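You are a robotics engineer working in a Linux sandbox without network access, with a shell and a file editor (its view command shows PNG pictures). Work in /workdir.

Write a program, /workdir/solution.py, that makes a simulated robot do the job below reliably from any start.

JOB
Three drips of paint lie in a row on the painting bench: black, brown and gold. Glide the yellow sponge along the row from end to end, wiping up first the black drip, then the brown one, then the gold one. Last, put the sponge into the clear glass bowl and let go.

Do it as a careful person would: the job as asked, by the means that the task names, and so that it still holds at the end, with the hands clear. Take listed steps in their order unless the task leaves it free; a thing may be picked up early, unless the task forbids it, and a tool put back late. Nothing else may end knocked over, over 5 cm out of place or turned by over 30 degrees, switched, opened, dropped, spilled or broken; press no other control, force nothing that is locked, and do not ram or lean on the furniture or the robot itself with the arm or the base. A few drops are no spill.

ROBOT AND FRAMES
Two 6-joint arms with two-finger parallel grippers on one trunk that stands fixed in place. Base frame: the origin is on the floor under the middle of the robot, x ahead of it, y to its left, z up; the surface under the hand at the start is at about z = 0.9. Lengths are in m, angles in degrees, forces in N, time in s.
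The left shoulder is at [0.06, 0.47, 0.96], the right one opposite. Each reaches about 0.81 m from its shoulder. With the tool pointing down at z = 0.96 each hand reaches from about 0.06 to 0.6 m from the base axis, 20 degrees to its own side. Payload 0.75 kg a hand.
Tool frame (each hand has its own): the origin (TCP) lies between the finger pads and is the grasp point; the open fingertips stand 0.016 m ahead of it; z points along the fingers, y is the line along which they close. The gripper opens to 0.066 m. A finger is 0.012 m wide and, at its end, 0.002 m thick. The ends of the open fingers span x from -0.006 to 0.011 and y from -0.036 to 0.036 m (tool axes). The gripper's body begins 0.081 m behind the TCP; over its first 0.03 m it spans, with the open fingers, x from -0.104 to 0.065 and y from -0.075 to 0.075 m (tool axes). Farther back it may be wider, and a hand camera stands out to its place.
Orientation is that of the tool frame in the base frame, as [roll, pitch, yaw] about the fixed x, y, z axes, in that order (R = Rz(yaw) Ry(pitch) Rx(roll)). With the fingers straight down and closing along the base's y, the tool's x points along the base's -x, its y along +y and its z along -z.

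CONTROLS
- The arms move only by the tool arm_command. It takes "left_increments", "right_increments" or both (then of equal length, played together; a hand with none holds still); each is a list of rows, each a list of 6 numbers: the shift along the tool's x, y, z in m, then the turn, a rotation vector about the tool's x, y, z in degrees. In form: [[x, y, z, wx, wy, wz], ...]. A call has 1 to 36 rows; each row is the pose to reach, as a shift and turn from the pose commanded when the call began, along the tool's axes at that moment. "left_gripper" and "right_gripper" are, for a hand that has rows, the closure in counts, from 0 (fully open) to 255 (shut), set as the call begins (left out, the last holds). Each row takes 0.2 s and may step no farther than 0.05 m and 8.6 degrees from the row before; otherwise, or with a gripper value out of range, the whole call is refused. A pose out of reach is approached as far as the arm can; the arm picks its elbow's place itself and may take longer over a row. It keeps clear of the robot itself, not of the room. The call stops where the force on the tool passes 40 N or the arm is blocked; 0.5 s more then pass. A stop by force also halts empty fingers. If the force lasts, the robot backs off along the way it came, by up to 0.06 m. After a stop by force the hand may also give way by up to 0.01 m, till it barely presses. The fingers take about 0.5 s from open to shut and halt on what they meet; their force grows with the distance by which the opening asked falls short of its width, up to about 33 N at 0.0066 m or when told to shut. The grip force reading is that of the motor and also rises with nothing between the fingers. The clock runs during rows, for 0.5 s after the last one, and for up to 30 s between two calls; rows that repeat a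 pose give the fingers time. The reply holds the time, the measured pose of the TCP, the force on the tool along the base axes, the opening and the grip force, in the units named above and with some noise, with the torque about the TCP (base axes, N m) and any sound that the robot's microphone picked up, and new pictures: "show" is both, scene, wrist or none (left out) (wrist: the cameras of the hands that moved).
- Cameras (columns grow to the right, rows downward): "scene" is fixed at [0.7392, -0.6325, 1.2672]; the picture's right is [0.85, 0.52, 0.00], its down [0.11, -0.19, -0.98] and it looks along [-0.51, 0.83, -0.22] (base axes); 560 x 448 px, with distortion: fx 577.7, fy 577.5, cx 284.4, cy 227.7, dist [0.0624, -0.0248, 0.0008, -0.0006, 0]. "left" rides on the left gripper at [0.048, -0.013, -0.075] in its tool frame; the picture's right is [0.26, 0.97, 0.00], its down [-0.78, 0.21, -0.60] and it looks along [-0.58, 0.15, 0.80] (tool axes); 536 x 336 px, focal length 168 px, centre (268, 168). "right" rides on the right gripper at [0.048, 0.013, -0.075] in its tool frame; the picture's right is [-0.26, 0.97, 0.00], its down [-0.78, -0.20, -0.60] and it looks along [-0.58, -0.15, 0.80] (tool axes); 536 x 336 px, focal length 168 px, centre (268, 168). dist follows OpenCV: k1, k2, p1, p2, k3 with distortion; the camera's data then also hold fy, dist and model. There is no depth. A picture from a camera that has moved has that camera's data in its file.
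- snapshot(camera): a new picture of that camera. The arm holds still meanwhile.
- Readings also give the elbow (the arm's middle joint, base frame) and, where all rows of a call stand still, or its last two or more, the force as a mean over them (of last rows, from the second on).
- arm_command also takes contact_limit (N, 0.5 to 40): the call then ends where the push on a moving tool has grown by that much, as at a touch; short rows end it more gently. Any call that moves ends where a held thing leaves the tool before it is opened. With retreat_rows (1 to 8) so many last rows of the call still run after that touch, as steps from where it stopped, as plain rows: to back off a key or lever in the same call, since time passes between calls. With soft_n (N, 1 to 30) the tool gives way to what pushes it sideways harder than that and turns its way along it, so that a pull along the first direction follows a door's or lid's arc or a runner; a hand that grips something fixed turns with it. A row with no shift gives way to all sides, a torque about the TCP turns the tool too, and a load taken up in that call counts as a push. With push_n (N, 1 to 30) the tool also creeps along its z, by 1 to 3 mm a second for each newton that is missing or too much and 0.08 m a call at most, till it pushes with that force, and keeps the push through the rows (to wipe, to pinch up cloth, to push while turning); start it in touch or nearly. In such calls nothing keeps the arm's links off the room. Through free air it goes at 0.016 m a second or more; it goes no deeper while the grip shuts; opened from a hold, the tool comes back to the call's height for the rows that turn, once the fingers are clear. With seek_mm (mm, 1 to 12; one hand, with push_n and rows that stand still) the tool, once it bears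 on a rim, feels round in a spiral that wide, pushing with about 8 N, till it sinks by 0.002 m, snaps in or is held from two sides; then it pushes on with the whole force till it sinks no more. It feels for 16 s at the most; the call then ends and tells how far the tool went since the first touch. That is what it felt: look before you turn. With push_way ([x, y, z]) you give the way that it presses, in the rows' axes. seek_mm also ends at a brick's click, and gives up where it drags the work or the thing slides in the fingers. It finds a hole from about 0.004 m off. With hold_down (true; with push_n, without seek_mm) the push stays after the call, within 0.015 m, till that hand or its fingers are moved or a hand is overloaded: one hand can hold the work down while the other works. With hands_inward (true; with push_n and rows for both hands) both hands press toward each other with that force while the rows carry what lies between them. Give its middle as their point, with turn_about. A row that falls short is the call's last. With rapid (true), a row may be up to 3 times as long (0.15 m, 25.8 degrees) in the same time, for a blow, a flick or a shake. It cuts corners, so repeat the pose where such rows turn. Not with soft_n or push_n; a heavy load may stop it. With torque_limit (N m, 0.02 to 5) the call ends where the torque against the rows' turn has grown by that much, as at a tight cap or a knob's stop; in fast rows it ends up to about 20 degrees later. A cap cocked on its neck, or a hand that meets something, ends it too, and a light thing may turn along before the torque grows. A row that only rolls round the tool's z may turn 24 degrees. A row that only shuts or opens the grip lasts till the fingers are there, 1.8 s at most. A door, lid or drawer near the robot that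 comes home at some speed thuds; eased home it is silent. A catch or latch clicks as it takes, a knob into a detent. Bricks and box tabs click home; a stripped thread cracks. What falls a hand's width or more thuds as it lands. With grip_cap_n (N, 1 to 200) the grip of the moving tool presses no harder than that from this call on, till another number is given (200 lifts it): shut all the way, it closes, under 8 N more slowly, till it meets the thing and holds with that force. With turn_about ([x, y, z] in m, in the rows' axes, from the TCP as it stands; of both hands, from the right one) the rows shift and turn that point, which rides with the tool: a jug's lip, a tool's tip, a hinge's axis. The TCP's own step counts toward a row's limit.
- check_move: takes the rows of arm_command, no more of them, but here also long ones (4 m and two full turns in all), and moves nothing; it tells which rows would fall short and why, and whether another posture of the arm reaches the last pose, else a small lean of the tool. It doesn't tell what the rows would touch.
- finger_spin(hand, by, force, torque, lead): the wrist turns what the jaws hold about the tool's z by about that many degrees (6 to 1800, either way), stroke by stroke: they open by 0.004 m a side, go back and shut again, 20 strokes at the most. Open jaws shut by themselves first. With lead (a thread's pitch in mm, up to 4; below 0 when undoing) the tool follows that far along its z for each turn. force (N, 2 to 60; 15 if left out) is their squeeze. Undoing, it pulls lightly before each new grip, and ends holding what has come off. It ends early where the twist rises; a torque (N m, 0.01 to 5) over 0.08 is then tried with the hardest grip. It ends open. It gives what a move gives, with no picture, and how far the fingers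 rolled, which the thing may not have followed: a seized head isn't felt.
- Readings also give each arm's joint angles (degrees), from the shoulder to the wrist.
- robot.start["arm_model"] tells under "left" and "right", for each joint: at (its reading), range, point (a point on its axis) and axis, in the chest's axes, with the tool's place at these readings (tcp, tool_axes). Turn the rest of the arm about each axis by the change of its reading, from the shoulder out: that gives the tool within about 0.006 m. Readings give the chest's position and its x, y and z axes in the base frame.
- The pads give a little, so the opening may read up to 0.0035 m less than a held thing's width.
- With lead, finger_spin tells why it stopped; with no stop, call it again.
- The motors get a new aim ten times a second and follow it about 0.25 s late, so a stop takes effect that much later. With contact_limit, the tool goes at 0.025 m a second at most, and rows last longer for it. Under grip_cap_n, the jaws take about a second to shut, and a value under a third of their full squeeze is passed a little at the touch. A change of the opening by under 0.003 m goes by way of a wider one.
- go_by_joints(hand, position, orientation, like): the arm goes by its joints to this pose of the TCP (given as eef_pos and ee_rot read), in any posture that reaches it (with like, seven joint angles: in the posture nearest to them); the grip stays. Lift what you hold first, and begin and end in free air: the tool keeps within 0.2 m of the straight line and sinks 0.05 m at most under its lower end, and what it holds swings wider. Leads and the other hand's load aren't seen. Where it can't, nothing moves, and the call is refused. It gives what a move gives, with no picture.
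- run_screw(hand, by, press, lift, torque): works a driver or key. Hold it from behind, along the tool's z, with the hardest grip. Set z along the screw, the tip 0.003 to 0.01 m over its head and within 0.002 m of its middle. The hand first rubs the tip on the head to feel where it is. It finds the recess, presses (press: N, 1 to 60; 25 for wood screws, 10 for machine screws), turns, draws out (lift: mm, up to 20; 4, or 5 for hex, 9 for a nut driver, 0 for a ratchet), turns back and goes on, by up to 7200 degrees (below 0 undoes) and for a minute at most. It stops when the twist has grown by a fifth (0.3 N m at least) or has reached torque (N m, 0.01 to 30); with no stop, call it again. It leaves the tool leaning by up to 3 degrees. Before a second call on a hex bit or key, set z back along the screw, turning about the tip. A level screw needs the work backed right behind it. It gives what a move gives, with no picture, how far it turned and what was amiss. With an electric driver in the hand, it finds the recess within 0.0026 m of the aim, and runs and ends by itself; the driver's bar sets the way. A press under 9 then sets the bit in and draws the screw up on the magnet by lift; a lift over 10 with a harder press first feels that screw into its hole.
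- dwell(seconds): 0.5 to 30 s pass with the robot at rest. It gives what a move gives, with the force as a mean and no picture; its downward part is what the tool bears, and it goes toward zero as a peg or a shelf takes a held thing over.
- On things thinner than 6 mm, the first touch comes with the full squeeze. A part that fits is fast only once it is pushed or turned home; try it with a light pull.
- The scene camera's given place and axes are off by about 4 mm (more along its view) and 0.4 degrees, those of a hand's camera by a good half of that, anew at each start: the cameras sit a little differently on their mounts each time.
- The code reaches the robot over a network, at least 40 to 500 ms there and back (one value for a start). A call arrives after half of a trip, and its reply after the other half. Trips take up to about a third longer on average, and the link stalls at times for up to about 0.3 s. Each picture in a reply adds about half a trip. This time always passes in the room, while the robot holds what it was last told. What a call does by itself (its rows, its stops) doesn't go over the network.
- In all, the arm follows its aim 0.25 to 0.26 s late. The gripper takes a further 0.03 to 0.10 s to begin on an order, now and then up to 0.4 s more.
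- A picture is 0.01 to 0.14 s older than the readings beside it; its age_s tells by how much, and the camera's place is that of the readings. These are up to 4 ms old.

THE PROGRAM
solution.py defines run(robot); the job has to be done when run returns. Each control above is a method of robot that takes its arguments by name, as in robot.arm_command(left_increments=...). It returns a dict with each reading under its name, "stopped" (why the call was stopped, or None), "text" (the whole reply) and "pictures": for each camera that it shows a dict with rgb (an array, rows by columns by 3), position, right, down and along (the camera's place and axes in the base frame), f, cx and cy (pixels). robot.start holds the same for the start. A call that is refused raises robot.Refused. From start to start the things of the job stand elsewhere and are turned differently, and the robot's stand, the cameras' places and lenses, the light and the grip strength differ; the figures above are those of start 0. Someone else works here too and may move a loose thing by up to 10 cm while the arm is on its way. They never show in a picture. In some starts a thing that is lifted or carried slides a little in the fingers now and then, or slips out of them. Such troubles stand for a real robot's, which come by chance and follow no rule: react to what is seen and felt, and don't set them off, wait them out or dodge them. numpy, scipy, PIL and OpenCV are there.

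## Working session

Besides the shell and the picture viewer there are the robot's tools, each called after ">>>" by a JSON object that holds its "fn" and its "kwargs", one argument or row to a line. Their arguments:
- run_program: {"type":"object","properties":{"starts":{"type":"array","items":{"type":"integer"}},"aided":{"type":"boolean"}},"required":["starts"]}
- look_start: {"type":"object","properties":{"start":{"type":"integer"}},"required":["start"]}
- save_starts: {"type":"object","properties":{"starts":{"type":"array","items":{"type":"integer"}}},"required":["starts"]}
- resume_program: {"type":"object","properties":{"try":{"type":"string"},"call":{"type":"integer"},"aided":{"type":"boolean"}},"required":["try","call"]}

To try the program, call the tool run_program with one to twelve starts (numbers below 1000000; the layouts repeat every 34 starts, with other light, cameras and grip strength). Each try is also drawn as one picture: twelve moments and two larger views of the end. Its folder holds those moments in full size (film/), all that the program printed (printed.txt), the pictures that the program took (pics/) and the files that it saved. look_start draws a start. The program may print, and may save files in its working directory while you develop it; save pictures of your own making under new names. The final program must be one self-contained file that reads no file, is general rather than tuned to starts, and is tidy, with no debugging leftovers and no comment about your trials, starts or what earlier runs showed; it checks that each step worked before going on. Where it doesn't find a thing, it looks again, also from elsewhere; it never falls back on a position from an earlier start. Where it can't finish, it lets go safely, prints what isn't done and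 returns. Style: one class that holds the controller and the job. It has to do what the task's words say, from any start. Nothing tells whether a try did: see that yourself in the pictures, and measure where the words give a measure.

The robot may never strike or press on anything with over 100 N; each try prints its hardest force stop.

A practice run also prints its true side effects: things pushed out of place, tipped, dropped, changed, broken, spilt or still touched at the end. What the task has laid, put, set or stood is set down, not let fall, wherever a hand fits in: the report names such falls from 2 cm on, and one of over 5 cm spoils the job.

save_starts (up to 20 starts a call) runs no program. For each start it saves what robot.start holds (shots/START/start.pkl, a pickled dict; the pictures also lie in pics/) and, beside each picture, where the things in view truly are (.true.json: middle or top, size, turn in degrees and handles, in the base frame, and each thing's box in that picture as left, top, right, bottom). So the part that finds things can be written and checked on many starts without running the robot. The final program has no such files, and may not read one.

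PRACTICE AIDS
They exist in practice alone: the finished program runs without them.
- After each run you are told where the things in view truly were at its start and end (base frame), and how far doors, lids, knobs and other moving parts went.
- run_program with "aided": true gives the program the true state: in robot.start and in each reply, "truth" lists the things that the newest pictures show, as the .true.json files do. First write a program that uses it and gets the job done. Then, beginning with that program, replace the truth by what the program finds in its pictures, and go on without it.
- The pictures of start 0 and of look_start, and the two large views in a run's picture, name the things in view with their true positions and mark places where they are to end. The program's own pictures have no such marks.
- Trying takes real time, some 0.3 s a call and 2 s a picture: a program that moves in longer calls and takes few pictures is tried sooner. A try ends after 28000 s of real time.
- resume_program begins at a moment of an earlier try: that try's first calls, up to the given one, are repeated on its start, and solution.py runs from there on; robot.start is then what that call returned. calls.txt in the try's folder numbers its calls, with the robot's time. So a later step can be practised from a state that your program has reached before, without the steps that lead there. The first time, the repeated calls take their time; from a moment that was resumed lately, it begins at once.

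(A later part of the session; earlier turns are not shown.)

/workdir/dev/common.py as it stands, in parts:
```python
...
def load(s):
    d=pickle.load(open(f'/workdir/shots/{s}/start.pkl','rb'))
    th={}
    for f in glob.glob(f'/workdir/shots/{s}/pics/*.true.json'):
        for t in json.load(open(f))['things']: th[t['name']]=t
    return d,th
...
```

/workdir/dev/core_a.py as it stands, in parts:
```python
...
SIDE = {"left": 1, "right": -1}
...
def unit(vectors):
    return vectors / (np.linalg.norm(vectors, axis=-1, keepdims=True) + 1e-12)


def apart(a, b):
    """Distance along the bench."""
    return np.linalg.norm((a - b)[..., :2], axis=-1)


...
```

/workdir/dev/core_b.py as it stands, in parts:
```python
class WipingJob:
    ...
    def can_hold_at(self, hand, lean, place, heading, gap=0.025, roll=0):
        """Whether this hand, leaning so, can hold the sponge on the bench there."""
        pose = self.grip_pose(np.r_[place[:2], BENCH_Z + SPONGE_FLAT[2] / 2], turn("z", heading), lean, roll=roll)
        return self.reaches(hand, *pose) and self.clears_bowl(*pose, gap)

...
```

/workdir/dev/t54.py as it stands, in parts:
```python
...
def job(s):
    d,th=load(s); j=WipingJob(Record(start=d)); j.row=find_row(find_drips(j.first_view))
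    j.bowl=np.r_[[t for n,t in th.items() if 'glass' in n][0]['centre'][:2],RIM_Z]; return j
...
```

```bash
cd /workdir/dev; cat core_b.py; cat dbg.py
```

```text
class WipingJob:
    """The controller of both arms and the job. A step that cannot be done raises RuntimeError."""

    def __init__(self, robot):
        self.robot = robot
        self.readings = robot.start
        pictures = robot.start["pictures"]
        self.models, self.chest_axes = robot.start["arm_model"], np.array(robot.start["chest axes"])
        self.shoulders = {hand: robot.start["chest position"] + self.models[hand]["point"][1] @ self.chest_axes
                          for hand in SIDE}
        self.lags = {hand: 0 * FRICTION_LAG for hand in SIDE}       # how far each joint's aim is ahead of it
        self.openings = dict.fromkeys(SIDE, JAWS_OPEN)              # as last asked for
        self.brightest = dict.fromkeys(SIDE, 0)     # over a hand's pictures; only its open fingers stay dark
        self.mounts = {}
        self.hand_shape = hand_shape()
        self.bench_cells = grid(BENCH_Z, 0.01)
        self.bare = np.zeros(self.bench_cells.shape[:2], bool)      # cells where nothing stands
        self.first_view = self.register("scene", pictures["scene"])
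        for hand in SIDE:
            self.register(hand, pictures[hand])
        self.row = None                 # the middles of the black, brown and gold drip
        self.bowl = None                # the middle of the bowl's rim
        self.other_rings = []           # what else looks like a rim to the scene camera
        self.sponge = None              # how the sponge lies, if that is known
        self.sponge_last = None         # where it was last on the bench, or was lost
        self.hold = None                # how it sits in a hand
        self.busy_hands = set(SIDE)     # hands that are not parked

    # ------------------------------------------------------------ moving

    def pose(self, hand):
        return np.array(self.readings[f"{hand}_eef_pos"]), turn("xyz", self.readings[f"{hand}_ee_rot"])

    def call(self, control, **arguments):
        reply = getattr(self.robot, control)(**arguments)
        if "left_eef_pos" in reply:
            self.readings = reply
        return reply

    def heading(self, hand, position, axes):
        """The tool's heading, counted the short way round from the arm's own bearing."""
        arm = bearing(position - self.shoulders[hand])
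        return arm + wrap(bearing(axes[:, 1]) - 90 - arm)

    def path(self, hand, waypoints, pace):
        """Poses one row apart through the waypoints; the wrist never turns past its back."""
        poses = []
        for (start, start_axes), (end, end_axes) in zip([self.pose(hand), *waypoints], waypoints):
            first, last = self.heading(hand, start, start_axes), self.heading(hand, end, end_axes)
            lean = turn("z", -first) @ start_axes
            tip = Rotation.from_matrix(turn("z", -last) @ end_axes @ lean.T).as_rotvec()
            angle = np.linalg.norm(np.degrees(tip) + (last - first) * UP)
            count = 1 + int(max(np.linalg.norm(end - start) / ROW_SHIFT, angle / ROW_TURN) / pace)
            poses += [(start + share * (end - start),
                       turn("z", first + share * (last - first)) @ Rotation.from_rotvec(share * tip).as_matrix() @ lean)
                      for share in np.arange(1, count + 1) / count]
        return poses

    def lead(self, hand, poses):
        """The poses, each put ahead by what friction will hold back in the joints that change direction."""
        angles, first_lag = np.array(self.readings[f"{hand}_joint angles"]), self.lags[hand]
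        led = []
        for (start, start_axes), (end, end_axes) in zip([self.pose(hand), *poses], poses):
            effect = np.kron(np.eye(2), self.chest_axes.T) @ jacobian(self.models[hand], angles)
            step = np.r_[end - start, Rotation.from_matrix(end_axes @ start_axes.T).as_rotvec()]
            change = np.linalg.lstsq(effect, step, rcond=0.003)[0]
            angles = angles + change
            self.lags[hand] = np.clip(self.lags[hand] + 3 * change, -FRICTION_LAG, FRICTION_LAG)
            ahead = effect @ (self.lags[hand] - first_lag)
            led.append((end + ahead[:3], Rotation.from_rotvec(ahead[3:]).as_matrix() @ end_axes))
        return led

    def play(self, hand, poses, **options):
        """Send the poses as rows; give the reason if the arm stopped short, else None.

        The rows are reckoned from the measured pose, so each move also makes up for what
        the one before fell short.
        """
        origin, axes = self.pose(hand)
        for first in range(0, len(poses), 20):
            part = poses[first:first + 20]
            options[f"{hand}_increments"] = [
                np.r_[(position - origin) @ axes, Rotation.from_matrix(axes.T @ aim).as_rotvec(degrees=True)].tolist()
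                for position, aim in part]
            if "push_n" in options:
                options["push_way"] = (-UP @ axes).tolist()
            reply = self.call("arm_command", **options)
            if reply["stopped"] or "out of reach" in reply["text"]:
                self.lags[hand] = 0 * FRICTION_LAG
                return reply["stopped"] or "out of reach"
            origin, axes = part[-1]
        return None

    def move(self, hand, *waypoints, pace=0.7, rest=0, **options):
        """Move through (position, axes) waypoints; tell whether the arm got to the end."""
        poses = [self.ease_wrist(hand, *pose) for pose in self.path(hand, waypoints, pace)]
        for _ in range(4):
            rows = self.path(hand, self.lead(hand, poses), 1)
            stop = self.play(hand, rows + rows[-1:] * rest, **options)
            if not stop or "left the tool" not in stop:
                return not stop
            # Foam that only yields or slides ends a call too: while it is felt, the move goes on.
            self.call("dwell", seconds=0.5)
            if not self.feels_sponge(hand):
                break
            here, facing = self.pose(hand)
            poses = poses[np.argmin([np.linalg.norm(np.c_[position - here, 0.1 * (axes - facing)])
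                                     for position, axes in poses]):]
        return False

    def settle(self, hand, pose, tolerance, pace=0.7):
        """Move to a pose, and correct what the soft joints miss it by; tell whether that went without a stop."""
        for _ in range(3):
            if not self.move(hand, pose, pace=pace):
                return False
            if np.linalg.norm(self.pose(hand)[0] - pose[0]) < tolerance:
                break
        return True

    def set_jaws(self, hand, opening):
        """Open fully, or close with a capped force: that keeps the fingers steady on foam."""
        self.openings[hand] = opening
        self.play(hand, [self.pose(hand)], grip_cap_n=200 if opening == JAWS_OPEN else PINCH_N,
                  **{f"{hand}_gripper": round(255 * (1 - opening / JAWS_OPEN))})
        self.call("dwell", seconds=0.5)

    def ease_wrist(self, hand, position, axes):
        """The pose, leant outward as far as the wrist's bend demands."""
        outward = Rotation.from_rotvec(unit(np.cross(position - self.shoulders[hand], UP)), degrees=True).as_matrix()
        for _ in range(45):
            if self.posture(hand, position, axes).bend < WRIST_BEND + 2:
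                break
            axes = outward @ axes
        return position, axes

    def above(self, hand, pose, z, reach=WRIST_REACH - 0.025):
        """The pose raised to at least z, and drawn toward the shoulder as far as the reach demands."""
        position, axes = np.r_[pose[0][:2], max(z, pose[0][2])], pose[1]
        wrist = position - HAND * axes[:, 2] - self.shoulders[hand]
        excess = np.linalg.norm(wrist[:2]) - np.sqrt(reach ** 2 - wrist[2] ** 2)
        return position - max(excess, 0) * unit(wrist * [1, 1, 0]), axes

    def travel(self, hand, goal, low=False):
        """Go up, across and down to the goal: over everything, or low where the way is free."""
        ends = (self.pose(hand), goal)
        across = [self.above(hand, end, goal[0][2] + 0.01, WRIST_REACH) for end in ends]
        if not (low and all(self.clears_bowl(position, axes) and self.is_bare(position, 0.045)
                            and self.posture(hand, position, axes).bend > 15
                            for position, axes in self.path(hand, across, 0.6))):
            across = [self.above(hand, end, RIM_Z + 0.075) for end in ends]
        risen = across[0][0][2] - ends[0][0][2] < 0.01 or self.settle(hand, across[0], 0.015)
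        return risen and self.move(hand, across[1]) and self.move(hand, goal, pace=0.5)

    def park(self, hand):
        """Take an empty hand to its own side, out of the other's way."""
        if hand in self.busy_hands:
            self.travel(hand, (self.shoulders[hand] + [0.22, 0, 0.18], tool_axes(0, 0)))
            self.busy_hands.remove(hand)

    def park_hands(self):
        for hand in SIDE:
            self.park(hand)

    def take_turn(self, hand):
        """Make room for this hand to work."""
        for other in self.busy_hands - {hand}:
            self.park(other)
        self.busy_hands.add(hand)

    # ------------------------------------------------------------ planning

    def posture(self, hand, position, axes):
        """The arm at this pose of the tool: the wrist's distance and the joints' angles (degrees)."""
        wrist = position - HAND * axes[:, 2] - self.shoulders[hand]
        span, out = np.linalg.norm(wrist), unit(wrist * [1, 1, 0])
        fold = np.clip((UPPER_ARM ** 2 + span ** 2 - FOREARM ** 2) / (2 * UPPER_ARM * span), -1, 1)
        rise = np.arcsin(wrist[2] / span) + np.arccos(fold)
        forearm = unit(wrist - UPPER_ARM * (np.cos(rise) * out + np.sin(rise) * UP))
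        sideways = np.cross(UP, out)
        roll = np.arctan2(sideways @ axes[:, 2], np.cross(sideways, forearm) @ axes[:, 2])
        return Record(span=span, out=wrist @ out, rise=np.degrees(rise), roll=np.degrees(roll),
                      bend=np.degrees(np.arccos(forearm @ axes[:, 2])),
                      twist=np.degrees(np.arccos(sideways @ axes[:, 1])))

    def reaches(self, hand, position, axes):
        """Whether the arm gets there, away from its joints' ends and from a straight wrist."""
        arm = self.posture(hand, position, axes)
        return (0.17 < arm.span < WRIST_REACH and arm.out > 0.1 and arm.rise > 12 and 18 < arm.bend < WRIST_BEND
                and abs(arm.roll) < 80 and arm.twist < 120)

    def clears_bowl(self, position, axes, gap=0.025):
        """Whether the hand, and a sponge in it, stay off the bowl."""
        sponge = sponge_shape(SPONGE_FLAT, SPONGE_FLAT[2]) @ turn("z", 90 - bearing(axes[:, 1]))
        points = position + np.vstack([self.hand_shape @ axes.T, sponge + 0.013 * axes[:, 2]])
        return not np.any((apart(points, self.bowl) < RIM_RADIUS + gap) & (points[:, 2] < RIM_Z + gap / 2))

    def is_bare(self, place, radius):
        """Whether the bench round a place has been seen to be empty."""
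        points = np.r_[place[:2], BENCH_Z] + np.array([circle(radius, 16), circle(radius / 2, 16)])
        cells = np.rint((points - self.bench_cells[0, 0])[..., :2] / 0.01).astype(int)
        cells = np.clip(cells, 0, np.array(self.bare.shape) - 1)
        return self.bare[cells[..., 0], cells[..., 1]].all()

    @staticmethod
    def grip_pose(centre, axes, lean, size=SPONGE_FLAT, depth=GRIP_DEPTH, roll=0, across=0.0):
        """The tool's pose across the waist of a sponge that lies so.

        It may be rolled about the sponge's length and shifted; the depth is the lower fingertip's.
        """
        tool = turn("x", roll) @ tool_axes(0, lean)
        finger = FINGERTIP * [1, -np.sign(roll), 1]
        return centre + axes @ ([0, finger[1] + across, size[2] / 2 - depth] - tool @ finger), axes @ tool

    def can_hold_at(self, hand, lean, place, heading, gap=0.025, roll=0):
        """Whether this hand, leaning so, can hold the sponge on the bench there."""
        pose = self.grip_pose(np.r_[place[:2], BENCH_Z + SPONGE_FLAT[2] / 2], turn("z", heading), lean, roll=roll)
        return self.reaches(hand, *pose) and self.clears_bowl(*pose, gap)

    def plan_grip(self, grips, place, yaw, gap=0.025):
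        """The first (hand, lean) that can take a sponge lying there, with its heading and way in, or None."""
        for hand, lean in grips:
            out = unit((place - self.shoulders[hand]) * [1, 1, 0])
            for heading in sorted((yaw, yaw + 180), key=lambda angle: abs(wrap(angle - bearing(out)))):
                outward = 1 if wrap(heading - bearing(out)) < 0 else -1
                if all(self.can_hold_at(hand, lean, place + spare * out, heading, gap) for spare in (0, gap)):
                    for way in (outward, -outward):
                        if self.can_hold_at(hand, lean, place, heading, gap, roll=22 * way):
                            return hand, lean, heading, way
        return None

    def plan_stroke(self, hand, lean, run_in, run_out):
        """(place, heading) of the sponge from before the black drip to past the gold one, or None."""
        way = unit(self.row[2] - self.row[0])
        start, end = self.row[0] - run_in * way, self.row[2] + run_out * way
        outward = apart(end, self.shoulders[hand]) > apart(start, self.shoulders[hand])
        far_heading = bearing((end if outward else start) - self.shoulders[hand])
        for near, far in product((0, -20, 20, -40, 40, -60, 60), (0, -12, 12, -24, 24)):
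            headings = far_heading + far + np.linspace(near, 0, 9)[::1 if outward else -1]
            stroke = list(zip(np.linspace(start, end, 9), headings))
            if all(self.can_hold_at(hand, lean, *stop) for stop in stroke[::-1 if outward else 1]):
                return stroke
        return None

    def wiping_grips(self):
        """The (hand, lean) pairs that can glide along the whole row, the best first."""
        grips = []
        for margins in STROKE_MARGINS:
            if grips and margins == STROKE_MARGINS[-1]:
                break
            grips += [(hand, lean) for hand in SIDE for lean in LEANS
                      if (hand, lean) not in grips and self.plan_stroke(hand, lean, *margins)]
        return grips

    def plan_handover(self, grips):
        """A free (place, heading) off the row where the held sponge can be left for one of the grips."""
        hand, lean = self.hold.hand, self.hold.lean
        places = grid(BENCH_Z, 0.025, (0.25, 0.6), (-0.35, 0.35)).reshape(-1, 3)
        places = [place for place in places[np.argsort(apart(places, self.sponge_last) + 0.7 * places[:, 0])]
                  if apart(np.linspace(self.row[0], self.row[2], 7), place).min() > 0.105]
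        headings = bearing(self.pose(hand)[1][:, 1]) - 90 + np.array([0, -25, 25, -50, 50, -75, 75, -100, 100])
        for room, grip in product((0.08, 0.06, 0.04), grips):
            for place in places:
                if self.is_bare(place, room):
                    for heading in headings:
< truncated lines 267-437 >
...bench_cells, self.sponge.centre) < 0.075
        position, axes = self.pose(hand)
        level = turn("z", bearing(self.sponge.axes[:, 0]))
        self.hold = Record(hand=hand, lean=lean, z=self.sponge.centre[2], size=self.sponge.size,
                           offset=(position - self.sponge.centre) @ level, axes=level.T @ axes)
        return self.holding()

    def held_pose(self, place, heading, lift=0.0):
        """The tool's pose that puts the held sponge flat on the bench, or `lift` above it."""
        level = turn("z", heading)
        return np.r_[place[:2], self.hold.z + lift] + level @ self.hold.offset, level @ self.hold.axes

    def note_slide(self, view):
        """Bring the held sponge's place in the fingers up to date from that hand's view."""
        position, axes = self.pose(self.hold.hand)
        level = axes @ self.hold.axes.T
        slide = slide_along(view, position - level @ self.hold.offset, level, self.hold.size)
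        self.hold.offset = self.hold.offset - [slide, 0, 0]

    def touch_down(self, place, heading):
        """Carry the sponge there and press it on the bench; tell whether it is still held."""
        hand = self.hold.hand
        hover = self.held_pose(place, heading, 0.025)
        for _ in range(3):
            if self.holding() and self.travel(hand, hover, low=True):
                break
        for lift in (0.015, 0.005):
            if self.holding():
                self.move(hand, self.held_pose(place, heading, lift))
        for _ in range(8):
            if self.holding():
                before = self.pose(hand)
                self.move(hand, before, rest=5, push_n=PRESS_N)
                if before[0][2] - self.pose(hand)[0][2] < 0.002:
                    break
        return self.holding()

    def rise(self, hand, pose, by):
        """Go to the pose raised by so much."""
        self.settle(hand, self.above(hand, pose, pose[0][2] + by, WRIST_REACH + 0.005), 0.003)

    def clear_of_sponge(self, hand):
        """Whether both open fingertips are seen to be off the sponge."""
        view = self.look(hand)
        seen = find_sponge(view, self.sponge)
        if not seen:
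            self.rise(hand, self.pose(hand), 0.015)
            return not rides_along(view, self.look(hand))
        self.sponge = seen
        gaps = abs(self.fingertips(hand, seen)) - np.array(seen.size) / 2
        return (gaps > [0.008, 0.0035, 0.002]).any(1).all()

    def let_go(self, hand, sponge):
        """Open, and lift the fingers off a sponge that lies about so.

        It may jam askew between the open jaws and come along. Another pinch squares it, and it slides out.
        """
        self.sponge, pose = sponge, self.pose(hand)
        overlap = sponge.size[2] / 2 - self.fingertips(hand, sponge)[:, 2].min()
        self.set_jaws(hand, JAWS_OPEN)
        for height in np.linspace(0.009, 0.024, 16):
            self.rise(hand, pose, overlap + height)
            if self.clear_of_sponge(hand):
                return
            self.set_jaws(hand, PINCH_LIMIT * sponge.size[1])
            self.set_jaws(hand, JAWS_OPEN)
        self.busy_hands.remove(hand)    # it stays where it is, so as not to carry the sponge off
        raise RuntimeError("the sponge clings to the fingers")

    def release(self):
        """Let go of the sponge, which is held just off its rest."""
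        hold, self.hold = self.hold, None
        position, axes = self.pose(hold.hand)
        level = turn("z", bearing((axes @ hold.axes.T)[:, 0]))
        self.sponge_last = position - level @ hold.offset - EASE_OFF * UP
        self.let_go(hold.hand, Record(centre=self.sponge_last, axes=level, size=hold.size))

    def set_down(self, place, heading):
        if self.touch_down(place, heading):
            self.rise(self.hold.hand, self.pose(self.hold.hand), EASE_OFF)
            self.release()

    def hand_over(self, grips):
        """Set the held sponge down where one of these grips can take it."""
        self.set_down(*self.plan_handover(grips))

    def fetch(self, grips):
        """Get the sponge into one of these (hand, lean) grips, moving it within reach first if need be."""
        for _ in range(8):
            if not self.sponge:
                self.locate_sponge()
            place, yaw = self.sponge.centre, bearing(self.sponge.axes[:, 0])
            any_grip = [(hand, lean) for lean in LEANS for hand in SIDE]
            choices = ((grips, 0.025), (grips, 0.005), (any_grip, 0.025), (any_grip, -0.01))
            grip = next(filter(None, (self.plan_grip(choice, place, yaw, gap) for choice, gap in choices)), None)
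            if not grip:
                raise RuntimeError("neither hand can get at the sponge")
            if self.pick(*grip):
                if grip[:2] in grips:
                    return
                self.hand_over(grips)
        raise RuntimeError("the sponge could not be gripped")

    # ------------------------------------------------------------ the job

    def glide(self):
        """One stroke over the whole row, pressing all the way; tell whether it got to the end."""
        hand = self.hold.hand
        self.watch_scene()
        strokes = (self.plan_stroke(hand, self.hold.lean, *margins) for margins in STROKE_MARGINS[1:])
        stroke = next(filter(None, strokes), None)
        if not stroke or not self.touch_down(*stroke[0]):
            return False
        for stops in (stroke[1:2], stroke[2:], stroke[-1:]):
            lift = self.pose(hand)[0][2] - self.held_pose(*stops[0])[0][2]
            self.move(hand, *(self.held_pose(*stop, lift) for stop in stops), pace=0.33, push_n=PRESS_N)
            if not self.holding():
                return False
        self.sponge_last = stroke[-1][0]
        return apart(self.pose(hand)[0], self.held_pose(*stroke[-1])[0]) < 0.02

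    def wipe_row(self):
        for _ in range(5):
            grips = self.wiping_grips()
            if not grips:
                raise RuntimeError("neither hand reaches along the whole row")
            self.fetch(grips)
            whole = self.glide()
            if self.hold:
                hand = self.hold.hand
                self.hand_over(self.bowl_grips() if whole else self.wiping_grips())
                self.park(hand)
            if whole and self.row_is_clean():
                return
        raise RuntimeError("the row did not come clean")

    def bowl_grips(self):
        """The most upright (hand, lean) pairs that can hold the sponge over the bowl."""
        hand = self.nearer_hand(self.bowl)
        over, outward = self.bowl + 0.06 * UP, turn("z", bearing(self.bowl - self.shoulders[hand]))
        return [(hand, lean) for lean in LEANS
                if self.posture(hand, *self.grip_pose(over, outward, lean)).span < WRIST_REACH][:3]

    def sight_rim(self, view):
        """Update the bowl's place from the view of a hand near it; tell whether its rim shows there."""
        for reach, support in ((0.018, 0.12), (0.14, 0.25)):
            for rim in find_rims(view, *(self.bowl[:2, None] + [-reach, reach])):
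                if rim.support > support and rim.clarity > 0.7:
                    self.bowl = rim.centre
                    return True
        return False

    def lower_into_bowl(self):
        """Carry the sponge over the bowl and lower it, by sight, onto the bowl's wall; tell whether it got there."""
        hand, size = self.hold.hand, self.hold.size
        heading = bearing(self.bowl - self.shoulders[hand])

        def aim(height, aside=0.0):
            """The pose with the sponge's underside so high over the rim."""
            place = self.bowl - aside * SIDE[hand] * turn("z", heading)[:, 1]
            return self.held_pose(place, heading, place[2] + height + size[2] / 2 - self.hold.z)

        def sees_rim():
            if not self.holding():
                return False
            view = self.look(hand)
            self.note_slide(view)
            return self.sight_rim(view)

        def centre_at(height):
            for _ in range(4):
                if not (self.move(hand, aim(height)) and sees_rim()):
                    return False
                if apart(self.pose(hand)[0], aim(height)[0]) < 0.003:
                    return True
            return False

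        # From right above, the sponge hides most of the rim, so the first look is from beside it.
        for lookout in product((0.045, 0.1), (0.07, -0.07)):
            self.watch_scene()
            if (self.holding() and self.travel(hand, self.above(hand, aim(*lookout), BENCH_Z, WRIST_REACH))
                    and sees_rim() and self.move(hand, aim(0.035)) and centre_at(0.015)
                    and self.move(hand, aim(0.003)) and centre_at(-0.012)):
                depths = np.linspace(0.027, SEAT_DEPTH - EASE_OFF + size[2] / 2, 3)
                return all(self.move(hand, aim(-depth)) for depth in depths) and self.holding()
        return False

    def sponge_in_bowl(self, hand):
        """Whether this hand, from above, sees the sponge within the rim."""
        view = self.look_at(hand, self.bowl, 0.12) or self.look(hand)
        self.sight_rim(view)
        green, yellow, dark = colour_masks(view["rgb"])
        inside = project(view, self.bowl + np.array([circle(radius, 24) for radius in (0.01, 0.02, 0.03, 0.04)]))
        return sample(green | yellow, inside).sum() > 0.25 * sample(~dark, inside).sum()

    def put_in_bowl(self):
        for _ in range(5):
            self.fetch(self.bowl_grips())
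            hand = self.hold.hand
            if self.lower_into_bowl():
                self.release()
            if self.holding():
                self.hand_over(self.bowl_grips())
                self.locate_bowl()
            elif self.sponge_in_bowl(hand):
                self.park(hand)
                return
            self.park_hands()
            self.locate_sponge()
        raise RuntimeError("the sponge did not go into the bowl")

    def survey(self):
        """Find the row, the bowl and the sponge. What is in doubt is looked for beyond the row's ends first."""
        self.locate_row()
        for drip in self.row:
            self.bare |= apart(self.bench_cells, drip) < 0.05
        bowls = find_bowls(self.first_view)
        self.bowl = bowls[0] if bowls else 2 * self.row[2] - self.row[0] + [-0.07, 0, 0.04]
        if len(bowls) != 1:
            self.locate_bowl()
        self.other_rings = [rim.place for rim in find_rims(self.first_view)
                            if rim.support > 0.4 and apart(rim.place, self.bowl) > 0.08]
        self.sponge = find_sponge(self.first_view)
        self.sponge_last = self.sponge.centre if self.sponge else 2 * self.row[0] - self.row[2]

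    def give_up(self):
        """Set a held sponge down and take the hands away."""
        if self.hold:
            position, axes = self.pose(self.hold.hand)
            self.set_down(position, bearing(axes[:, 1]) - 90)
        self.park_hands()

    def run(self):
        undone = ["wiping up the drips", "putting the sponge into the bowl"]
        try:
            self.survey()
            for step in (self.wipe_row, self.put_in_bowl):
                step()
                undone.pop(0)
        except (RuntimeError, self.robot.Refused) as trouble:
            print(f"Not done: {' and '.join(undone)} ({trouble}).")
            self.give_up()


def run(robot):
    WipingJob(robot).run()


import pickle, time
np.set_printoptions(precision=3, suppress=True, linewidth=200)
class Dbg(WipingJob):
    def __init__(self, robot):
        self.log = [('start', robot.start)]; self.lines = []
        super().__init__(robot)
    def say(self, *a):
        self.lines.append(f"[{len(self.log)-1} {self.readings['time_s']}] " + ' '.join(map(str, a)))
    def truth(self, name):
        for x in self.log[-1][1].get('truth', []):
            if name in x['name']: return x['centre']
        return ''
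    def call(self, control, **k):
        o = super().call(control, **k); self.log.append((control, o)); o['args'] = k
        if control == 'arm_command':
            h = 'left' if 'left_increments' in k else 'right'
            self.say('  .', h[0], len(k[h + '_increments']), 'P' if 'push_n' in k else '', o[h + '_eef_pos'], o[h + '_ee_rot'], 'F', o[h + '_contact_force'], o[h + '_width'], o[h + '_grip_force'], self.truth('sponge'))
            b = self.truth('glass')
            if b and b != getattr(self, 'tb', None): self.tb = b; self.say('TRUE BOWL', b)
            extra = [l for l in o['text'].split('\n') if not l.startswith(('left_', 'right_', 'chest', 'time_s', 'left joints', 'right joints', 'stops so far'))]
            if extra or o['stopped']: self.say('!!', o['stopped'] or extra)
        elif control == 'snapshot':
            o['pose'] = {h: self.pose(h) for h in SIDE}; o['mounts'] = dict(self.mounts)
        return o
    def move(self, hand, *w, **k):
        r = super().move(hand, *w, **k)
        if not k.get('push_n'):
            e = self.pose(hand)[0] - w[-1][0]; self.log[-1][1]['miss'] = e
            if np.linalg.norm(e) > 0.008: self.say('miss', (e * 1000).round())
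        return r
def short(x):
    if isinstance(x, Record):
        return '{' + ' '.join(f'{k}={short(Rotation.from_matrix(v).as_euler("xyz", degrees=True).round(1) if k == "axes" else v)}' for k, v in vars(x).items() if k != 'size' or v != SPONGE_FLAT) + '}'
    if isinstance(x, dict): return 'view'
    if isinstance(x, (list, tuple)): return '(' + ','.join(short(v) for v in x[:4]) + ('..)' if len(x) > 4 else ')')
    if isinstance(x, float): return f'{x:.3f}'
    return str(x).replace('\n', '')
def trace(name, attr=None):
    def f(self, *a, **k):
        r = getattr(WipingJob, name)(self, *a, **k)
        self.say(name, short(a), '->', short(r), short(getattr(self, attr)) if attr else ''); return r
    if hasattr(WipingJob, name): setattr(Dbg, name, f)
for n in 'wiping_grips plan_handover sight_sponge pick glide row_is_clean look_at let_go touch_down sponge_in_bowl clear_of_sponge astride lower_into_bowl'.split(): trace(n)
trace('sight_rim', 'bowl'); trace('locate_row', 'row'); trace('locate_bowl', 'bowl'); trace('survey', 'bowl'); trace('watch_scene', 'bowl'); trace('locate_sponge', 'sponge')
class Replay:
    def __init__(self, robot, folder, n):
        self.real = robot; self.Refused = robot.Refused
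        self.old = pickle.load(open(f'/workdir/runs/{folder}/log.pkl', 'rb'))[:n + 1]; self.start = self.old.pop(0)[1]
    def __getattr__(self, name):
        def f(**k):
            if not self.old: return getattr(self.real, name)(**k)
            n, o = self.old.pop(0); assert n == name, (n, name); return o
        return f
def run(robot):
    j = Dbg(Replay(robot, *REPLAY) if 'REPLAY' in globals() else robot)
    try: (EXP(j) if 'EXP' in globals() else j.run())
    finally:
        open('trace.txt', 'w').write('\n'.join(j.lines) + '\n'); pickle.dump(j.log, open('log.pkl', 'wb'))
```

```bash
cd /workdir/dev; sed -n 262,442p core_b.py
```

```text
        headings = bearing(self.pose(hand)[1][:, 1]) - 90 + np.array([0, -25, 25, -50, 50, -75, 75, -100, 100])
        for room, grip in product((0.08, 0.06, 0.04), grips):
            for place in places:
                if self.is_bare(place, room):
                    for heading in headings:
                        if self.can_hold_at(hand, lean, place, heading) and all(
                                self.plan_grip([grip], place, heading + askew) for askew in (-8, 8)):
                            return place, heading
        raise RuntimeError("there is no free place to hand the sponge over")

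    # ------------------------------------------------------------ looking

    def look(self, camera):
        """A new view from the scene camera or a hand's."""
        picture = self.call("snapshot", camera=camera)["pictures"][camera]
        return self.register(camera, picture)

    def register(self, camera, picture):
        """Make a view of a picture, and note where it shows the bench to be empty."""
        view = picture
        if camera in SIDE:
            if self.openings[camera] == JAWS_OPEN:
                self.brightest[camera] = np.maximum(self.brightest[camera], picture["rgb"].mean(2))
                self.mounts[camera] = calibrate_mount(picture, self.brightest[camera], SIDE[camera])
            view = dict(carried(self.mounts[camera], *self.pose(camera)), rgb=picture["rgb"])
        if view["position"][2] > BENCH_Z + 0.2:
            self.bare |= bare_bench(*tint(view, self.bench_cells))
        return view

    def look_at(self, hand, target, distance):
        """A view from an empty hand with the target in front of the fingers, or None if out of reach."""
        for lean, heading in product((20, 30, 40, 10, 0, 50), (-15, -40, 10, -65)):
            axes = tool_axes(heading * SIDE[hand], lean)
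            position = target - axes @ [0.035 - 0.13 * distance, 0, distance]
            if position[2] > RIM_Z + 0.06 and self.reaches(hand, position, axes):
                self.take_turn(hand)
                self.travel(hand, (position, axes))
                return self.look(hand)
        return None

    def nearer_hand(self, place):
        return min(SIDE, key=lambda hand: apart(place, self.shoulders[hand]))

    def search(self, near):
        """Views of the whole working area from the free hands, beginning at a place."""
        places = grid(BENCH_Z + 0.03, 0.13, (0.32, 0.6), (-0.39, 0.4)).reshape(-1, 3)[::2]
        for place in [near, *places[np.argsort(apart(places, near))]]:
            view = self.look_at(self.nearer_hand(place), place, 0.25)
            if view:
                yield view

    def locate_row(self):
        seen = find_drips(self.first_view)
        self.row = find_row(seen)
        if self.row is not None:
            return
        guess = np.mean([drip.centre for drip in seen], 0) if seen else np.array([0.45, 0, BENCH_Z])
        rows = (find_row(find_drips(view)) for view in self.search(guess))
        rough = next((row for row in rows if row is not None), None)
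        if rough is None:
            raise RuntimeError("the row of drips is nowhere to be seen")
        seen += find_drips(self.look("scene"))
        # The hands' places are less certain than the scene camera's: any drip that it shows pins the row down.
        pins = {k: drip.centre - place for drip in seen for k, place in enumerate(rough)
                if apart(drip.centre, place) < 0.04}
        if len(pins) > 1:
            slope, shift = np.polyfit(list(pins), list(pins.values()), 1)
            self.row = rough + shift + np.outer(range(3), slope)
            return
        views = [self.look_at(hand, rough[1], 0.2) for hand in SIDE]
        rows = [find_row(find_drips(view)) for view in views if view]
        self.row = np.mean([row for row in rows if row is not None] or [rough], 0)
        for k, shift in pins.items():
            self.row = self.row + rough[k] + shift - self.row[k]

    def locate_bowl(self):
        """Find the bowl anew: with the free hands, else in the scene camera's view."""
        found = next(filter(None, map(find_bowls, self.search(self.bowl))), None) or find_bowls(self.look("scene"))
        if not found:
            raise RuntimeError("the glass bowl is nowhere to be seen")
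        self.bowl = found[0]

    def watch_scene(self):
        """A new scene view; the bowl, which someone may have shifted, is followed in it."""
        view = self.look("scene")
        found = [place for place in find_bowls(view)
                 if apart(place, self.bowl) < 0.14 and all(apart(place, ring) > 0.03 for ring in self.other_rings)]
        self.bowl = min(found, key=lambda place: apart(place, self.bowl), default=self.bowl)
        return view

    def locate_sponge(self):
        """Find the sponge anew: in the scene camera's view, else with the hands."""
        self.sponge = find_sponge(self.watch_scene())
        if not self.sponge:
            self.sponge = next(filter(None, map(find_sponge, self.search(self.sponge_last))), None)
        if not self.sponge:
            raise RuntimeError("the sponge is nowhere to be seen")

    def row_is_clean(self):
        """Whether bare bench shows where each drip was."""
        patches = self.row[:, None] + np.vstack([circle(radius, 16) for radius in (0.005, 0.012, 0.02)])
        clean = bare_bench(*tint(self.watch_scene(), patches)).mean(1) > 0.9
        for hand in sorted(SIDE, key=lambda hand: hand not in self.busy_hands):
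            view = None if clean.all() else self.look_at(hand, self.row[~clean].mean(0), 0.22)
            if view:
                clean |= bare_bench(*tint(view, patches)).mean(1) > 0.9
        return clean.all()

    # ------------------------------------------------------------ handling the sponge

    def feels_sponge(self, hand):
        return self.readings[f"{hand}_grip_force"] > 1 or self.readings[f"{hand}_width"] > self.openings[hand] + 0.003

    def holding(self):
        """Whether the fingers still feel the sponge. If not, they rise and open, and it counts as lost."""
        if self.hold and not self.feels_sponge(self.hold.hand):
            hand = self.hold.hand
            self.hold = self.sponge = None
            self.sponge_last = np.r_[self.pose(hand)[0][:2], BENCH_Z]
            self.move(hand, self.above(hand, self.pose(hand), RIM_Z + 0.075))
            self.set_jaws(hand, JAWS_OPEN)
        return self.hold is not None

    def sight_sponge(self, hand):
        """Update the sponge's pose from this hand's camera; give how far it is from where it was thought to be."""
        before = self.sponge
        self.sponge = find_sponge(self.look(hand), before)
        if not self.sponge:
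            return np.inf
        self.sponge_last = self.sponge.centre
        if self.sponge.axes[:, 0] @ before.axes[:, 0] < 0:
            self.sponge.axes = self.sponge.axes @ turn("z", 180)
        return apart(self.sponge.centre, before.centre) + 0.06 * apart(self.sponge.axes[:, 0], before.axes[:, 0])

    def fingertips(self, hand, sponge):
        """The two open fingertips in the sponge's axes, from its middle."""
        position, axes = self.pose(hand)
        return (position + FINGERTIP * [[1, -1, 1], [1, 1, 1]] @ axes.T - sponge.centre) @ sponge.axes

    def astride(self, hand):
        """Whether the sponge is seen to lie square between the open fingers, with neither on top of it."""
        if self.sight_sponge(hand) > 0.025:
            return False
        along, across, up = self.fingertips(hand, self.sponge).T
        return abs(along.mean()) < 0.012 and abs(across).min() > self.sponge.size[1] / 2 - 0.0006 and np.ptp(up) < 0.006

    def steer(self, hand, lean, way, stages):
        """Take the open fingers through stages about the sponge, rolled to this side; tell whether they got through."""
        return all(self.move(hand, self.grip_pose(self.sponge.centre, self.sponge.axes, lean, self.sponge.size,
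                                                  depth, way * roll, way * across))
                   for depth, roll, across in stages)

    def pick(self, hand, lean, heading, way):
        """Bring the open fingers round the sponge, by sight, and pinch it; tell whether it is held.

        The jaws barely span it. So one finger goes down beside it first and nudges it along,
        which leaves all the room there is to the other finger as the hand rolls upright.
        """
        def aim(depth, roll=0):
            return self.grip_pose(self.sponge.centre, self.sponge.axes, lean, self.sponge.size, depth, way * roll)

        self.take_turn(hand)
        self.sponge.axes = turn("z", heading)
        position, axes = aim(-0.055, 22)
        back = 0.05 * np.tan(np.radians(lean)) * self.sponge.axes[:, 0]
        self.travel(hand, self.above(hand, (position - back, axes), BENCH_Z, WRIST_REACH))
        if not (self.sight_sponge(hand) < 0.04 and self.steer(hand, lean, way, APPROACH)
                and self.sight_sponge(hand) < 0.012):
            return False
        before = self.sponge
        if not (self.steer(hand, lean, way, ROLL_IN) and self.astride(hand) and self.move(hand, aim(0.016))
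                and self.settle(hand, aim(GRIP_DEPTH), 0.003)):
            self.let_go(hand, before)
            return False
        self.set_jaws(hand, PINCH_LIMIT * self.sponge.size[1])
        self.bare |= apart(self.bench_cells, self.sponge.centre) < 0.075
        position, axes = self.pose(hand)
        level = turn("z", bearing(self.sponge.axes[:, 0]))
        self.hold = Record(hand=hand, lean=lean, z=self.sponge.centre[2], size=self.sponge.size,
                           offset=(position - self.sponge.centre) @ level, axes=level.T @ axes)
        return self.holding()
```

```bash
cd /workdir/dev; cat t54.py; echo ------; cat t52.py; echo -----; cat t53.py; echo ----; cat t51.py; echo; echo ---; cat t24.py; ls ../runs | tail -30
```

```text
import sys,time,pickle
from common import load
exec(open('core_a.py').read()+open('core_b.py').read())
from multiprocessing import Pool
def job(s):
    d,th=load(s); j=WipingJob(Record(start=d)); j.row=find_row(find_drips(j.first_view))
    j.bowl=np.r_[[t for n,t in th.items() if 'glass' in n][0]['centre'][:2],RIM_Z]; return j
def half(h,w):
    ang=np.radians(h-bearing(w)); return abs(np.sin(ang))*.0395+abs(np.cos(ang))*.0245+.008
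def one(s):
    j=job(s)
    if j.row is None: j=job(s+34)
    g=j.wiping_grips(); w=unit(j.row[2]-j.row[0])
    st,m=next((q,m) for m in STROKE_MARGINS[1:] if (q:=j.plan_stroke(*g[0],*m)))
    H=np.array([h for _,h in st]); out=f'{s} y{j.row[1][1]:.2f} x{j.row[1][0]:.2f} {g[0][0][0]}{g[0][1]} m{STROKE_MARGINS.index(m)} {H[0]:.0f}>{H[-1]:.0f} w{half(H[1:-1],w).min()*1000:.0f} |'
    if half(H[1:-1],w).min()>.047: return out
    for hand,lean in g:
        best=[]
        for m in STROKE_MARGINS[1:3]:
            start,end=j.row[0]-m[0]*w,j.row[2]+m[1]*w; b0,b1=bearing(start-j.shoulders[hand]),bearing(end-j.shoulders[hand])
            C=[np.linspace(b0+a,b1+b,9) for a in range(-60,61,10) for b in range(-60,91,10)]
            C.sort(key=lambda H:-half(H[1:-1],w).min())
            H=next((H for H in C if all(j.can_hold_at(hand,lean,*q) for q in list(zip(np.linspace(start,end,9),H))[::-SIDE[hand]])),None)
            best.append('-' if H is None else f'{half(H[1:-1],w).min()*1000:.0f}')
        out+=f' {hand[0]}{lean}:'+'/'.join(best)
    return out
if __name__=='__main__':
  with Pool(2) as p: print('\n'.join(p.map(one,range(34))))
------
# residue near the row in the row_is_clean scene view
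from t24 import *
import glob
from common import sheet,label
ims=[]
for n in sys.argv[1:]:
  for f in sorted(glob.glob(f'/workdir/runs/{int(n):03d}_*/trace.txt')):
    s=re.search(r'start(\d+)',f).group(1); r=f'{n}/{s}'; T=open(f).read()
    row=np.array(re.findall(r'-?\d+\.\d*',re.search(r'locate_row.*None(.*)',T).group(1)),float).reshape(3,3)
    if 'row_is_clean' not in T: continue
    i=int(re.findall(r'\[(\d+) [\d.]+\] watch_scene',T[:T.index('row_is_clean')])[-1]); v=view_of(r,i)
    G=row[1]+grid(0,0.0015,(-.045,.045),(-.14,.14))@turn('z',bearing(row[0]-row[2])-90).T
    ims.append(label(np.vstack([sample(w['rgb'],project(w,G)).astype(np.uint8) for w in (runlog(r)[0][1]['pictures']['scene'],v)]),''))
    cv2.putText(ims[-1],r,(2,10),0,.35,(0,0,255),1)
    runlog.cache_clear()
sheet(ims,8,'/workdir/out/a.png',1)
-----
# lateral error budget of strokes (mm, + = away from robot)
from t24 import *
import glob
for n in sys.argv[1:]:
  for f in sorted(glob.glob(f'/workdir/runs/{int(n):03d}_*/trace.txt')):
    s=re.search(r'start(\d+)',f).group(1); r=f'{n}/{s}'; T=open(f).read(); L=runlog(r)
    row=np.array(re.findall(r'-?\d+\.\d*',re.search(r'locate_row.*None(.*)',T).group(1)),float).reshape(3,3)
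    w=unit(row[2]-row[0]); a=np.cross(UP,w)
    tr=lambda i:np.array([x['centre'] for x in L[i][1]['truth'] if x['name']=='sponge'][0])
    sp=find_sponge(L[0][1]['pictures']['scene']); es=(sp.centre-tr(0))@a if sp else np.nan
    g=int(re.search(r'\[(\d+) [\d.]+\] glide',T).group(1)); pre=T[:T.index('] glide')]
    m=re.findall(r'\[(\d+) [\d.]+\] pick \((\w+),(\d+)',pre)[-1]; p,h=int(m[0]),m[1]
    k=int(re.findall(r'\[(\d+) [\d.]+\] sight_sponge',pre)[-2]); P,A=L[k][1]['pose'][h]
    sh=find_sponge(view_of(r,k),Record(centre=tr(k),axes=turn('z',bearing(A[:,1])-90))); eh=(tr(k)-sh.centre)@a
    out=[]
    for i in range(g-4,g):
        A=turn('xyz',L[i][1][h+'_ee_rot']); ang=np.radians(bearing(A[:,1])-90-bearing(w)); half=abs(np.sin(ang))*.0395+abs(np.cos(ang))*.0245+.008
        try: out.append(f'{(tr(i)-row[0])@a*1000:.0f}/{half*1000:.0f}')
        except IndexError: out.append('-')
    print(r,h[0]+m[2],f'scene{es*1000:.0f} hand{eh*1000:.0f}',*out[:3]); runlog.cache_clear()
----
# before/after top views of the row, from the scene pictures
import sys,glob,re,json,numpy as np,cv2
from common import sheet,label,project
ims=[]
for d in sorted(glob.glob(f'/workdir/runs/{int(sys.argv[1]):03d}_*')):
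    F=sorted(glob.glob(d+'/film/*.png')); cam={k:np.array(v) for k,v in json.load(open(d+'/pics/000_scene.json')).items()}
    uv=project(cam,[[x,y,.9] for x in (.33,.52) for y in (-.33,.25)]); c=uv.mean(0); 
    for f in (F[0],F[-1]):
        im=cv2.imread(f)[...,::-1][:,70:570]; im=cv2.resize(im,(560,448),interpolation=cv2.INTER_CUBIC)
        x0=int(np.clip(c[0]-160,0,240)); y0=int(np.clip(c[1]-95,0,448-170))
        ims.append(label(im[y0:y0+170,x0:x0+320],d.split('start')[1] if f==F[0] else ''))
sheet(ims,4,'/workdir/out/a.png',1.15)

---
import sys,re,time
from common import runlog
exec(open('core_a.py').read())
np.set_printoptions(precision=3,suppress=True,linewidth=200)
def view_of(r,i):
    o=runlog(r)[i][1]; (c,p),=o['pictures'].items()
    return dict(carried(o['mounts'][c],*o['pose'][c]),rgb=p['rgb']) if c in SIDE else p
if __name__=='__main__':
  for s in sys.argv[2:]:
    r=f'{sys.argv[1]}/{s}'; bowl=None
    for l in open(f'/workdir/runs/{int(sys.argv[1]):03d}_start{s}/trace.txt'):
        m=re.search(r'(watch_scene|locate_bowl|sight_rim).*\[([-\d. ]+)\]',l)
        if 'sight_rim' in l:
            i=int(l[1:].split()[0]); v=view_of(r,i); t=time.time()
            R=find_rims(v,*(bowl[:2,None]+[-.018,.018])); ok=[q for q in R if q.support>.12 and q.clarity>.7]; q=(ok or R)[0]
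            print(s,i,'OLD' if m else '---','NEW' if ok else '---',((q.centre-bowl)*1000).round(),'%.2f %.2f'%(q.support,q.clarity),end=' | ')
        if m: bowl=np.array(m.group(2).split(),float)
    print()
041_start45
041_start46
041_start52
041_start53
041_start58
041_start59
042_start52
042_start60
042_start61
042_start62
042_start63
042_start64
042_start65
042_start66
042_start67
042_start68
042_start70
042_start73
043_start1001
043_start15513
043_start159925
043_start2204
043_start261028
043_start26616
043_start3307
043_start372131
043_start37719
043_start4410
043_start48822
043_start983234
```

```bash
cd /workdir/dev; cat common.py | head -50; sed -i 's/    if j.row is None: j=job(s+34)/    if j.row is None: j=job(s+34)\n    if j.row is None: return f"{s} none"/' t54.py; nproc; time python3 t54.py
```

```text
import pickle, json, glob, numpy as np, cv2
def load(s):
    d=pickle.load(open(f'/workdir/shots/{s}/start.pkl','rb'))
    th={}
    for f in glob.glob(f'/workdir/shots/{s}/pics/*.true.json'):
        for t in json.load(open(f))['things']: th[t['name']]=t
    return d,th
def sheet(ims,cols,path,scale=1):
    h=max(i.shape[0] for i in ims); w=max(i.shape[1] for i in ims)
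    rows=(len(ims)+cols-1)//cols
    S=np.zeros((rows*h,cols*w,3),np.uint8)
    for k,i in enumerate(ims):
        if i.ndim==2: i=np.dstack([i]*3)
        S[k//cols*h:k//cols*h+i.shape[0],k%cols*w:k%cols*w+i.shape[1]]=i
    if scale!=1: S=cv2.resize(S,None,fx=scale,fy=scale,interpolation=cv2.INTER_AREA if scale<1 else cv2.INTER_CUBIC)
    cv2.imwrite(path,S[...,::-1])
def label(i,t):
    i=np.ascontiguousarray(i).copy(); cv2.putText(i,str(t),(5,22),0,0.7,(255,0,255),2); return i
def project(p,P):
    P=np.asarray(P,float); d=P-p['position']
    z=d@p['along']; x=d@p['right']/z; y=d@p['down']/z
    if 'dist' in p:
        k1,k2,p1,p2,k3=p['dist']; r2=x*x+y*y; g=1+k1*r2+k2*r2*r2+k3*r2**3
        x,y=x*g+2*p1*x*y+p2*(r2+2*x*x), y*g+p1*(r2+2*y*y)+2*p2*x*y
        z=np.where(r2>1.2,-1,z)
    u=p['f']*x+p['cx']; v=p.get('fy',p['f'])*y+p['cy']
    u=np.where(z>0,u,-1e4); v=np.where(z>0,v,-1e4)
    return np.stack([u,v],-1)
def top(p,z=0.9,x0=0.15,x1=0.75,y0=-0.55,y1=0.55,res=0.002):
    xs=np.arange(x1,x0,-res); ys=np.arange(y1,y0,-res)
    X,Y=np.meshgrid(xs,ys,indexing='ij')
    uv=project(p,np.stack([X,Y,np.full_like(X,z)],-1)).astype(np.float32)-0.5
    return cv2.remap(p['rgb'],uv[...,0],uv[...,1],cv2.INTER_LINEAR),X,Y
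import functools
@functools.cache
def runlog(r):
    n,_,st=str(r).partition('/')
    f=glob.glob(f'/workdir/runs/{int(n):03d}_start{st or "*"}/log.pkl')[0]
    return pickle.load(open(f,'rb'))
def pics(r,skip=1):
    return [(i,c,p,o) for i,(n,o) in enumerate(runlog(r)) if i>=skip for c,p in o.get('pictures',{}).items()]
2
0 y0.01 x0.45 l50 m1 -69>-69 w45 | l50:48/49 l45:47/52 l35:-/52 l40:-/52 r45:-/- r50:-/-
1 y-0.00 x0.45 l45 m1 -58>-58 w50 |
2 y0.04 x0.51 l40 m2 -63>-63 w48 |
3 y0.09 x0.45 l30 m1 -53>-53 w51 |
4 y-0.00 x0.50 l50 m1 -74>-54 w44 | l50:52/53 l45:-/- r50:-/-
5 y0.10 x0.55 l40 m1 -46>-46 w53 |
6 y-0.05 x0.45 r40 m1 44>24 w54 |
7 y-0.01 x0.50 l50 m2 -66>-66 w47 | l50:-/53 l45:-/- r50:-/-
8 y0.10 x0.45 l30 m1 -52>-52 w52 |
9 y-0.05 x0.45 r50 m1 68>128 w33 | r50:39/39 r40:-/35 r45:-/35 r35:-/35 r30:-/-
10 y-0.01 x0.50 l50 m1 -75>-55 w44 | l50:52/53 l45:-/- r50:-/-
11 y0.09 x0.45 l35 m1 -53>-53 w52 |
12 y0.01 x0.45 l45 m1 -57>-57 w50 |
13 y0.04 x0.45 l35 m1 -56>-56 w51 |
14 y0.03 x0.46 l35 m1 -55>-55 w51 |
15 y-0.05 x0.49 r50 m1 30>10 w52 |
16 y0.05 x0.51 l45 m1 -51>-51 w52 |
17 y0.04 x0.49 l45 m1 -53>-53 w52 |
18 y-0.08 x0.45 r35 m1 43>-17 w48 |
19 y0.00 x0.50 l50 m1 -66>-66 w47 | l50:53/53 l45:-/53
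20 y-0.03 x0.45 r45 m1 45>5 w51 |
21 y-0.01 x0.45 l45 m1 -58>-58 w50 |
22 y0.09 x0.45 l30 m2 -76>-76 w42 | l30:-/50 l35:-/50 l40:-/51 l45:-/49 l50:-/45
23 y0.05 x0.50 l40 m1 -52>-52 w52 |
24 y-0.06 x0.44 r45 m1 32>-28 w49 |
25 y0.11 x0.45 l20 m1 -52>-52 w52 |
26 y-0.04 x0.50 r50 m1 53>13 w52 |
27 y0.11 x0.45 l20 m1 -52>-52 w52 |
28 y0.05 x0.50 l45 m1 -51>-51 w52 |
29 none
30 y0.05 x0.46 l35 m1 -55>-55 w51 |
31 y0.03 x0.46 l45 m1 -79>-79 w40 | l45:48/50 l50:47/49 l40:48/50 l30:-/50 l35:48/50
32 y-0.04 x0.45 r45 m1 32>-28 w48 |
33 y-0.01 x0.44 l45 m1 -58>-58 w50 |
real	0m13.852s
user	0m24.839s
sys	0m0.859s
```

```bash
cd /workdir/dev; cat > t55.py <<'E'
from t54 import *
np.set_printoptions(precision=3,suppress=True,linewidth=200)
for s in (9,43,22,31):
    j=job(s); d,th=load(s); print(s,j.row[:,:2].ravel(),j.bowl, {n:(t['centre'][:2],t['size']) for n,t in th.items() if 'drip' in n or 'sponge' in n or 'paint' in n})
j=job(9); w=unit(j.row[2]-j.row[0])
for hand in SIDE:
 for lean in (20,30,40,50):
  print(hand,lean)
  L=apart(j.row[0],j.row[2])
  for t in (-.07,-.04,0,L/2,L,L+.015,L+.03,L+.045):
    p=j.row[0]+t*w
    print(f'{t:6.3f}',''.join('#' if j.can_hold_at(hand,lean,p,h) else '+' if j.can_hold_at(hand,lean,p,h,0.005) else 'b' if j.can_hold_at(hand,lean,p,h,-1) else '.' for h in range(-180,181,10)))
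E
python3 t55.py
```

```text
Traceback (most recent call last):
  File "/workdir/dev/t55.py", line 4, in <module>
    j=job(s); d,th=load(s); print(s,j.row[:,:2].ravel(),j.bowl, {n:(t['centre'][:2],t['size']) for n,t in th.items() if 'drip' in n or 'sponge' in n or 'paint' in n})
                                                                                    ~^^^^^^^^
KeyError: 'size'
```

```bash
cd /workdir/dev; sed -i "s/(t\['centre'\]\[:2\],t\['size'\])/t['centre'][:2]/" t55.py; python3 t55.py | awk '!/^ *-?[0-9.]+ \.+$/'
```

```text
9 [ 0.453  0.038  0.454 -0.054  0.453 -0.145] [ 0.331 -0.284  0.979] {'sponge': [0.285, 0.113], 'mint green paintbrush': [0.587, 0.555]}
43 [ 0.446  0.03   0.446 -0.064  0.443 -0.156] [ 0.331 -0.284  0.979] {'sponge': [0.285, 0.113], 'mint green paintbrush': [0.587, 0.555]}
22 [0.452 0.185 0.451 0.093 0.45  0.004] [ 0.353 -0.124  0.979] {'sponge': [0.329, 0.201]}
31 [ 0.456  0.124  0.455  0.034  0.453 -0.052] [ 0.326 -0.168  0.979] {'sponge': [0.353, 0.324]}
left 20
-0.070 ...#######################...........
-0.040 ....####################.............
 0.000 ......################...............
left 30
-0.070 ...######################............
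-0.040 ....####################.............
 0.000 ......################...............
 0.091 .........########....................
left 40
-0.070 ....#####################............
-0.040 .....##################..............
 0.000 .....#################...............
 0.091 ........##########...................
left 50
-0.070 ....#########...########.............
-0.040 .....#######....#######..............
 0.000 .....#######...#######...............
 0.091 .......######.#####..................
 0.183 ..........#####......................
 0.198 ...........###.......................
right 20
 0.000 .......................##............
 0.091 ..............##################.....
 0.183 ...........#######################...
 0.198 ...........#####+++++++#++++++####...
 0.213 ...........####+++++++++++++++###....
 0.228 ...........#+++++++bbb+bb++++++++....
right 30
-0.040 ......................####...........
 0.000 ...................##########........
 0.091 ..............##################.....
 0.183 ...........######+++#+##+++++####....
 0.198 ...........#####++++++++++++++###....
 0.213 ...........####++bbbbb++b+bbb+###....
 0.228 ...........##+++bbbbbbbbbbbbb+++#....
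right 40
-0.070 .....................######..........
-0.040 ....................########.........
 0.000 ..................############.......
 0.091 ..............##################.....
 0.183 ............#####+++bbbbbb++++###....
 0.198 ............####++bbbb.bbbbb++###....
 0.213 ............###++bbbbb.bbbbbb++##....
 0.228 ...........##+++bbbbb..bbbbbb++##....
right 50
-0.070 ....................########.........
-0.040 ...................##########........
 0.000 .................######..#####.......
 0.091 ..............########...#######.....
 0.183 ............#####+bbb...bbbb++###....
 0.198 ............####++bbb...bbbbb+###....
 0.213 ............###++bbbb...bbbbb+###....
 0.228 ............##+bbbbb....bbbbb++#.....
```

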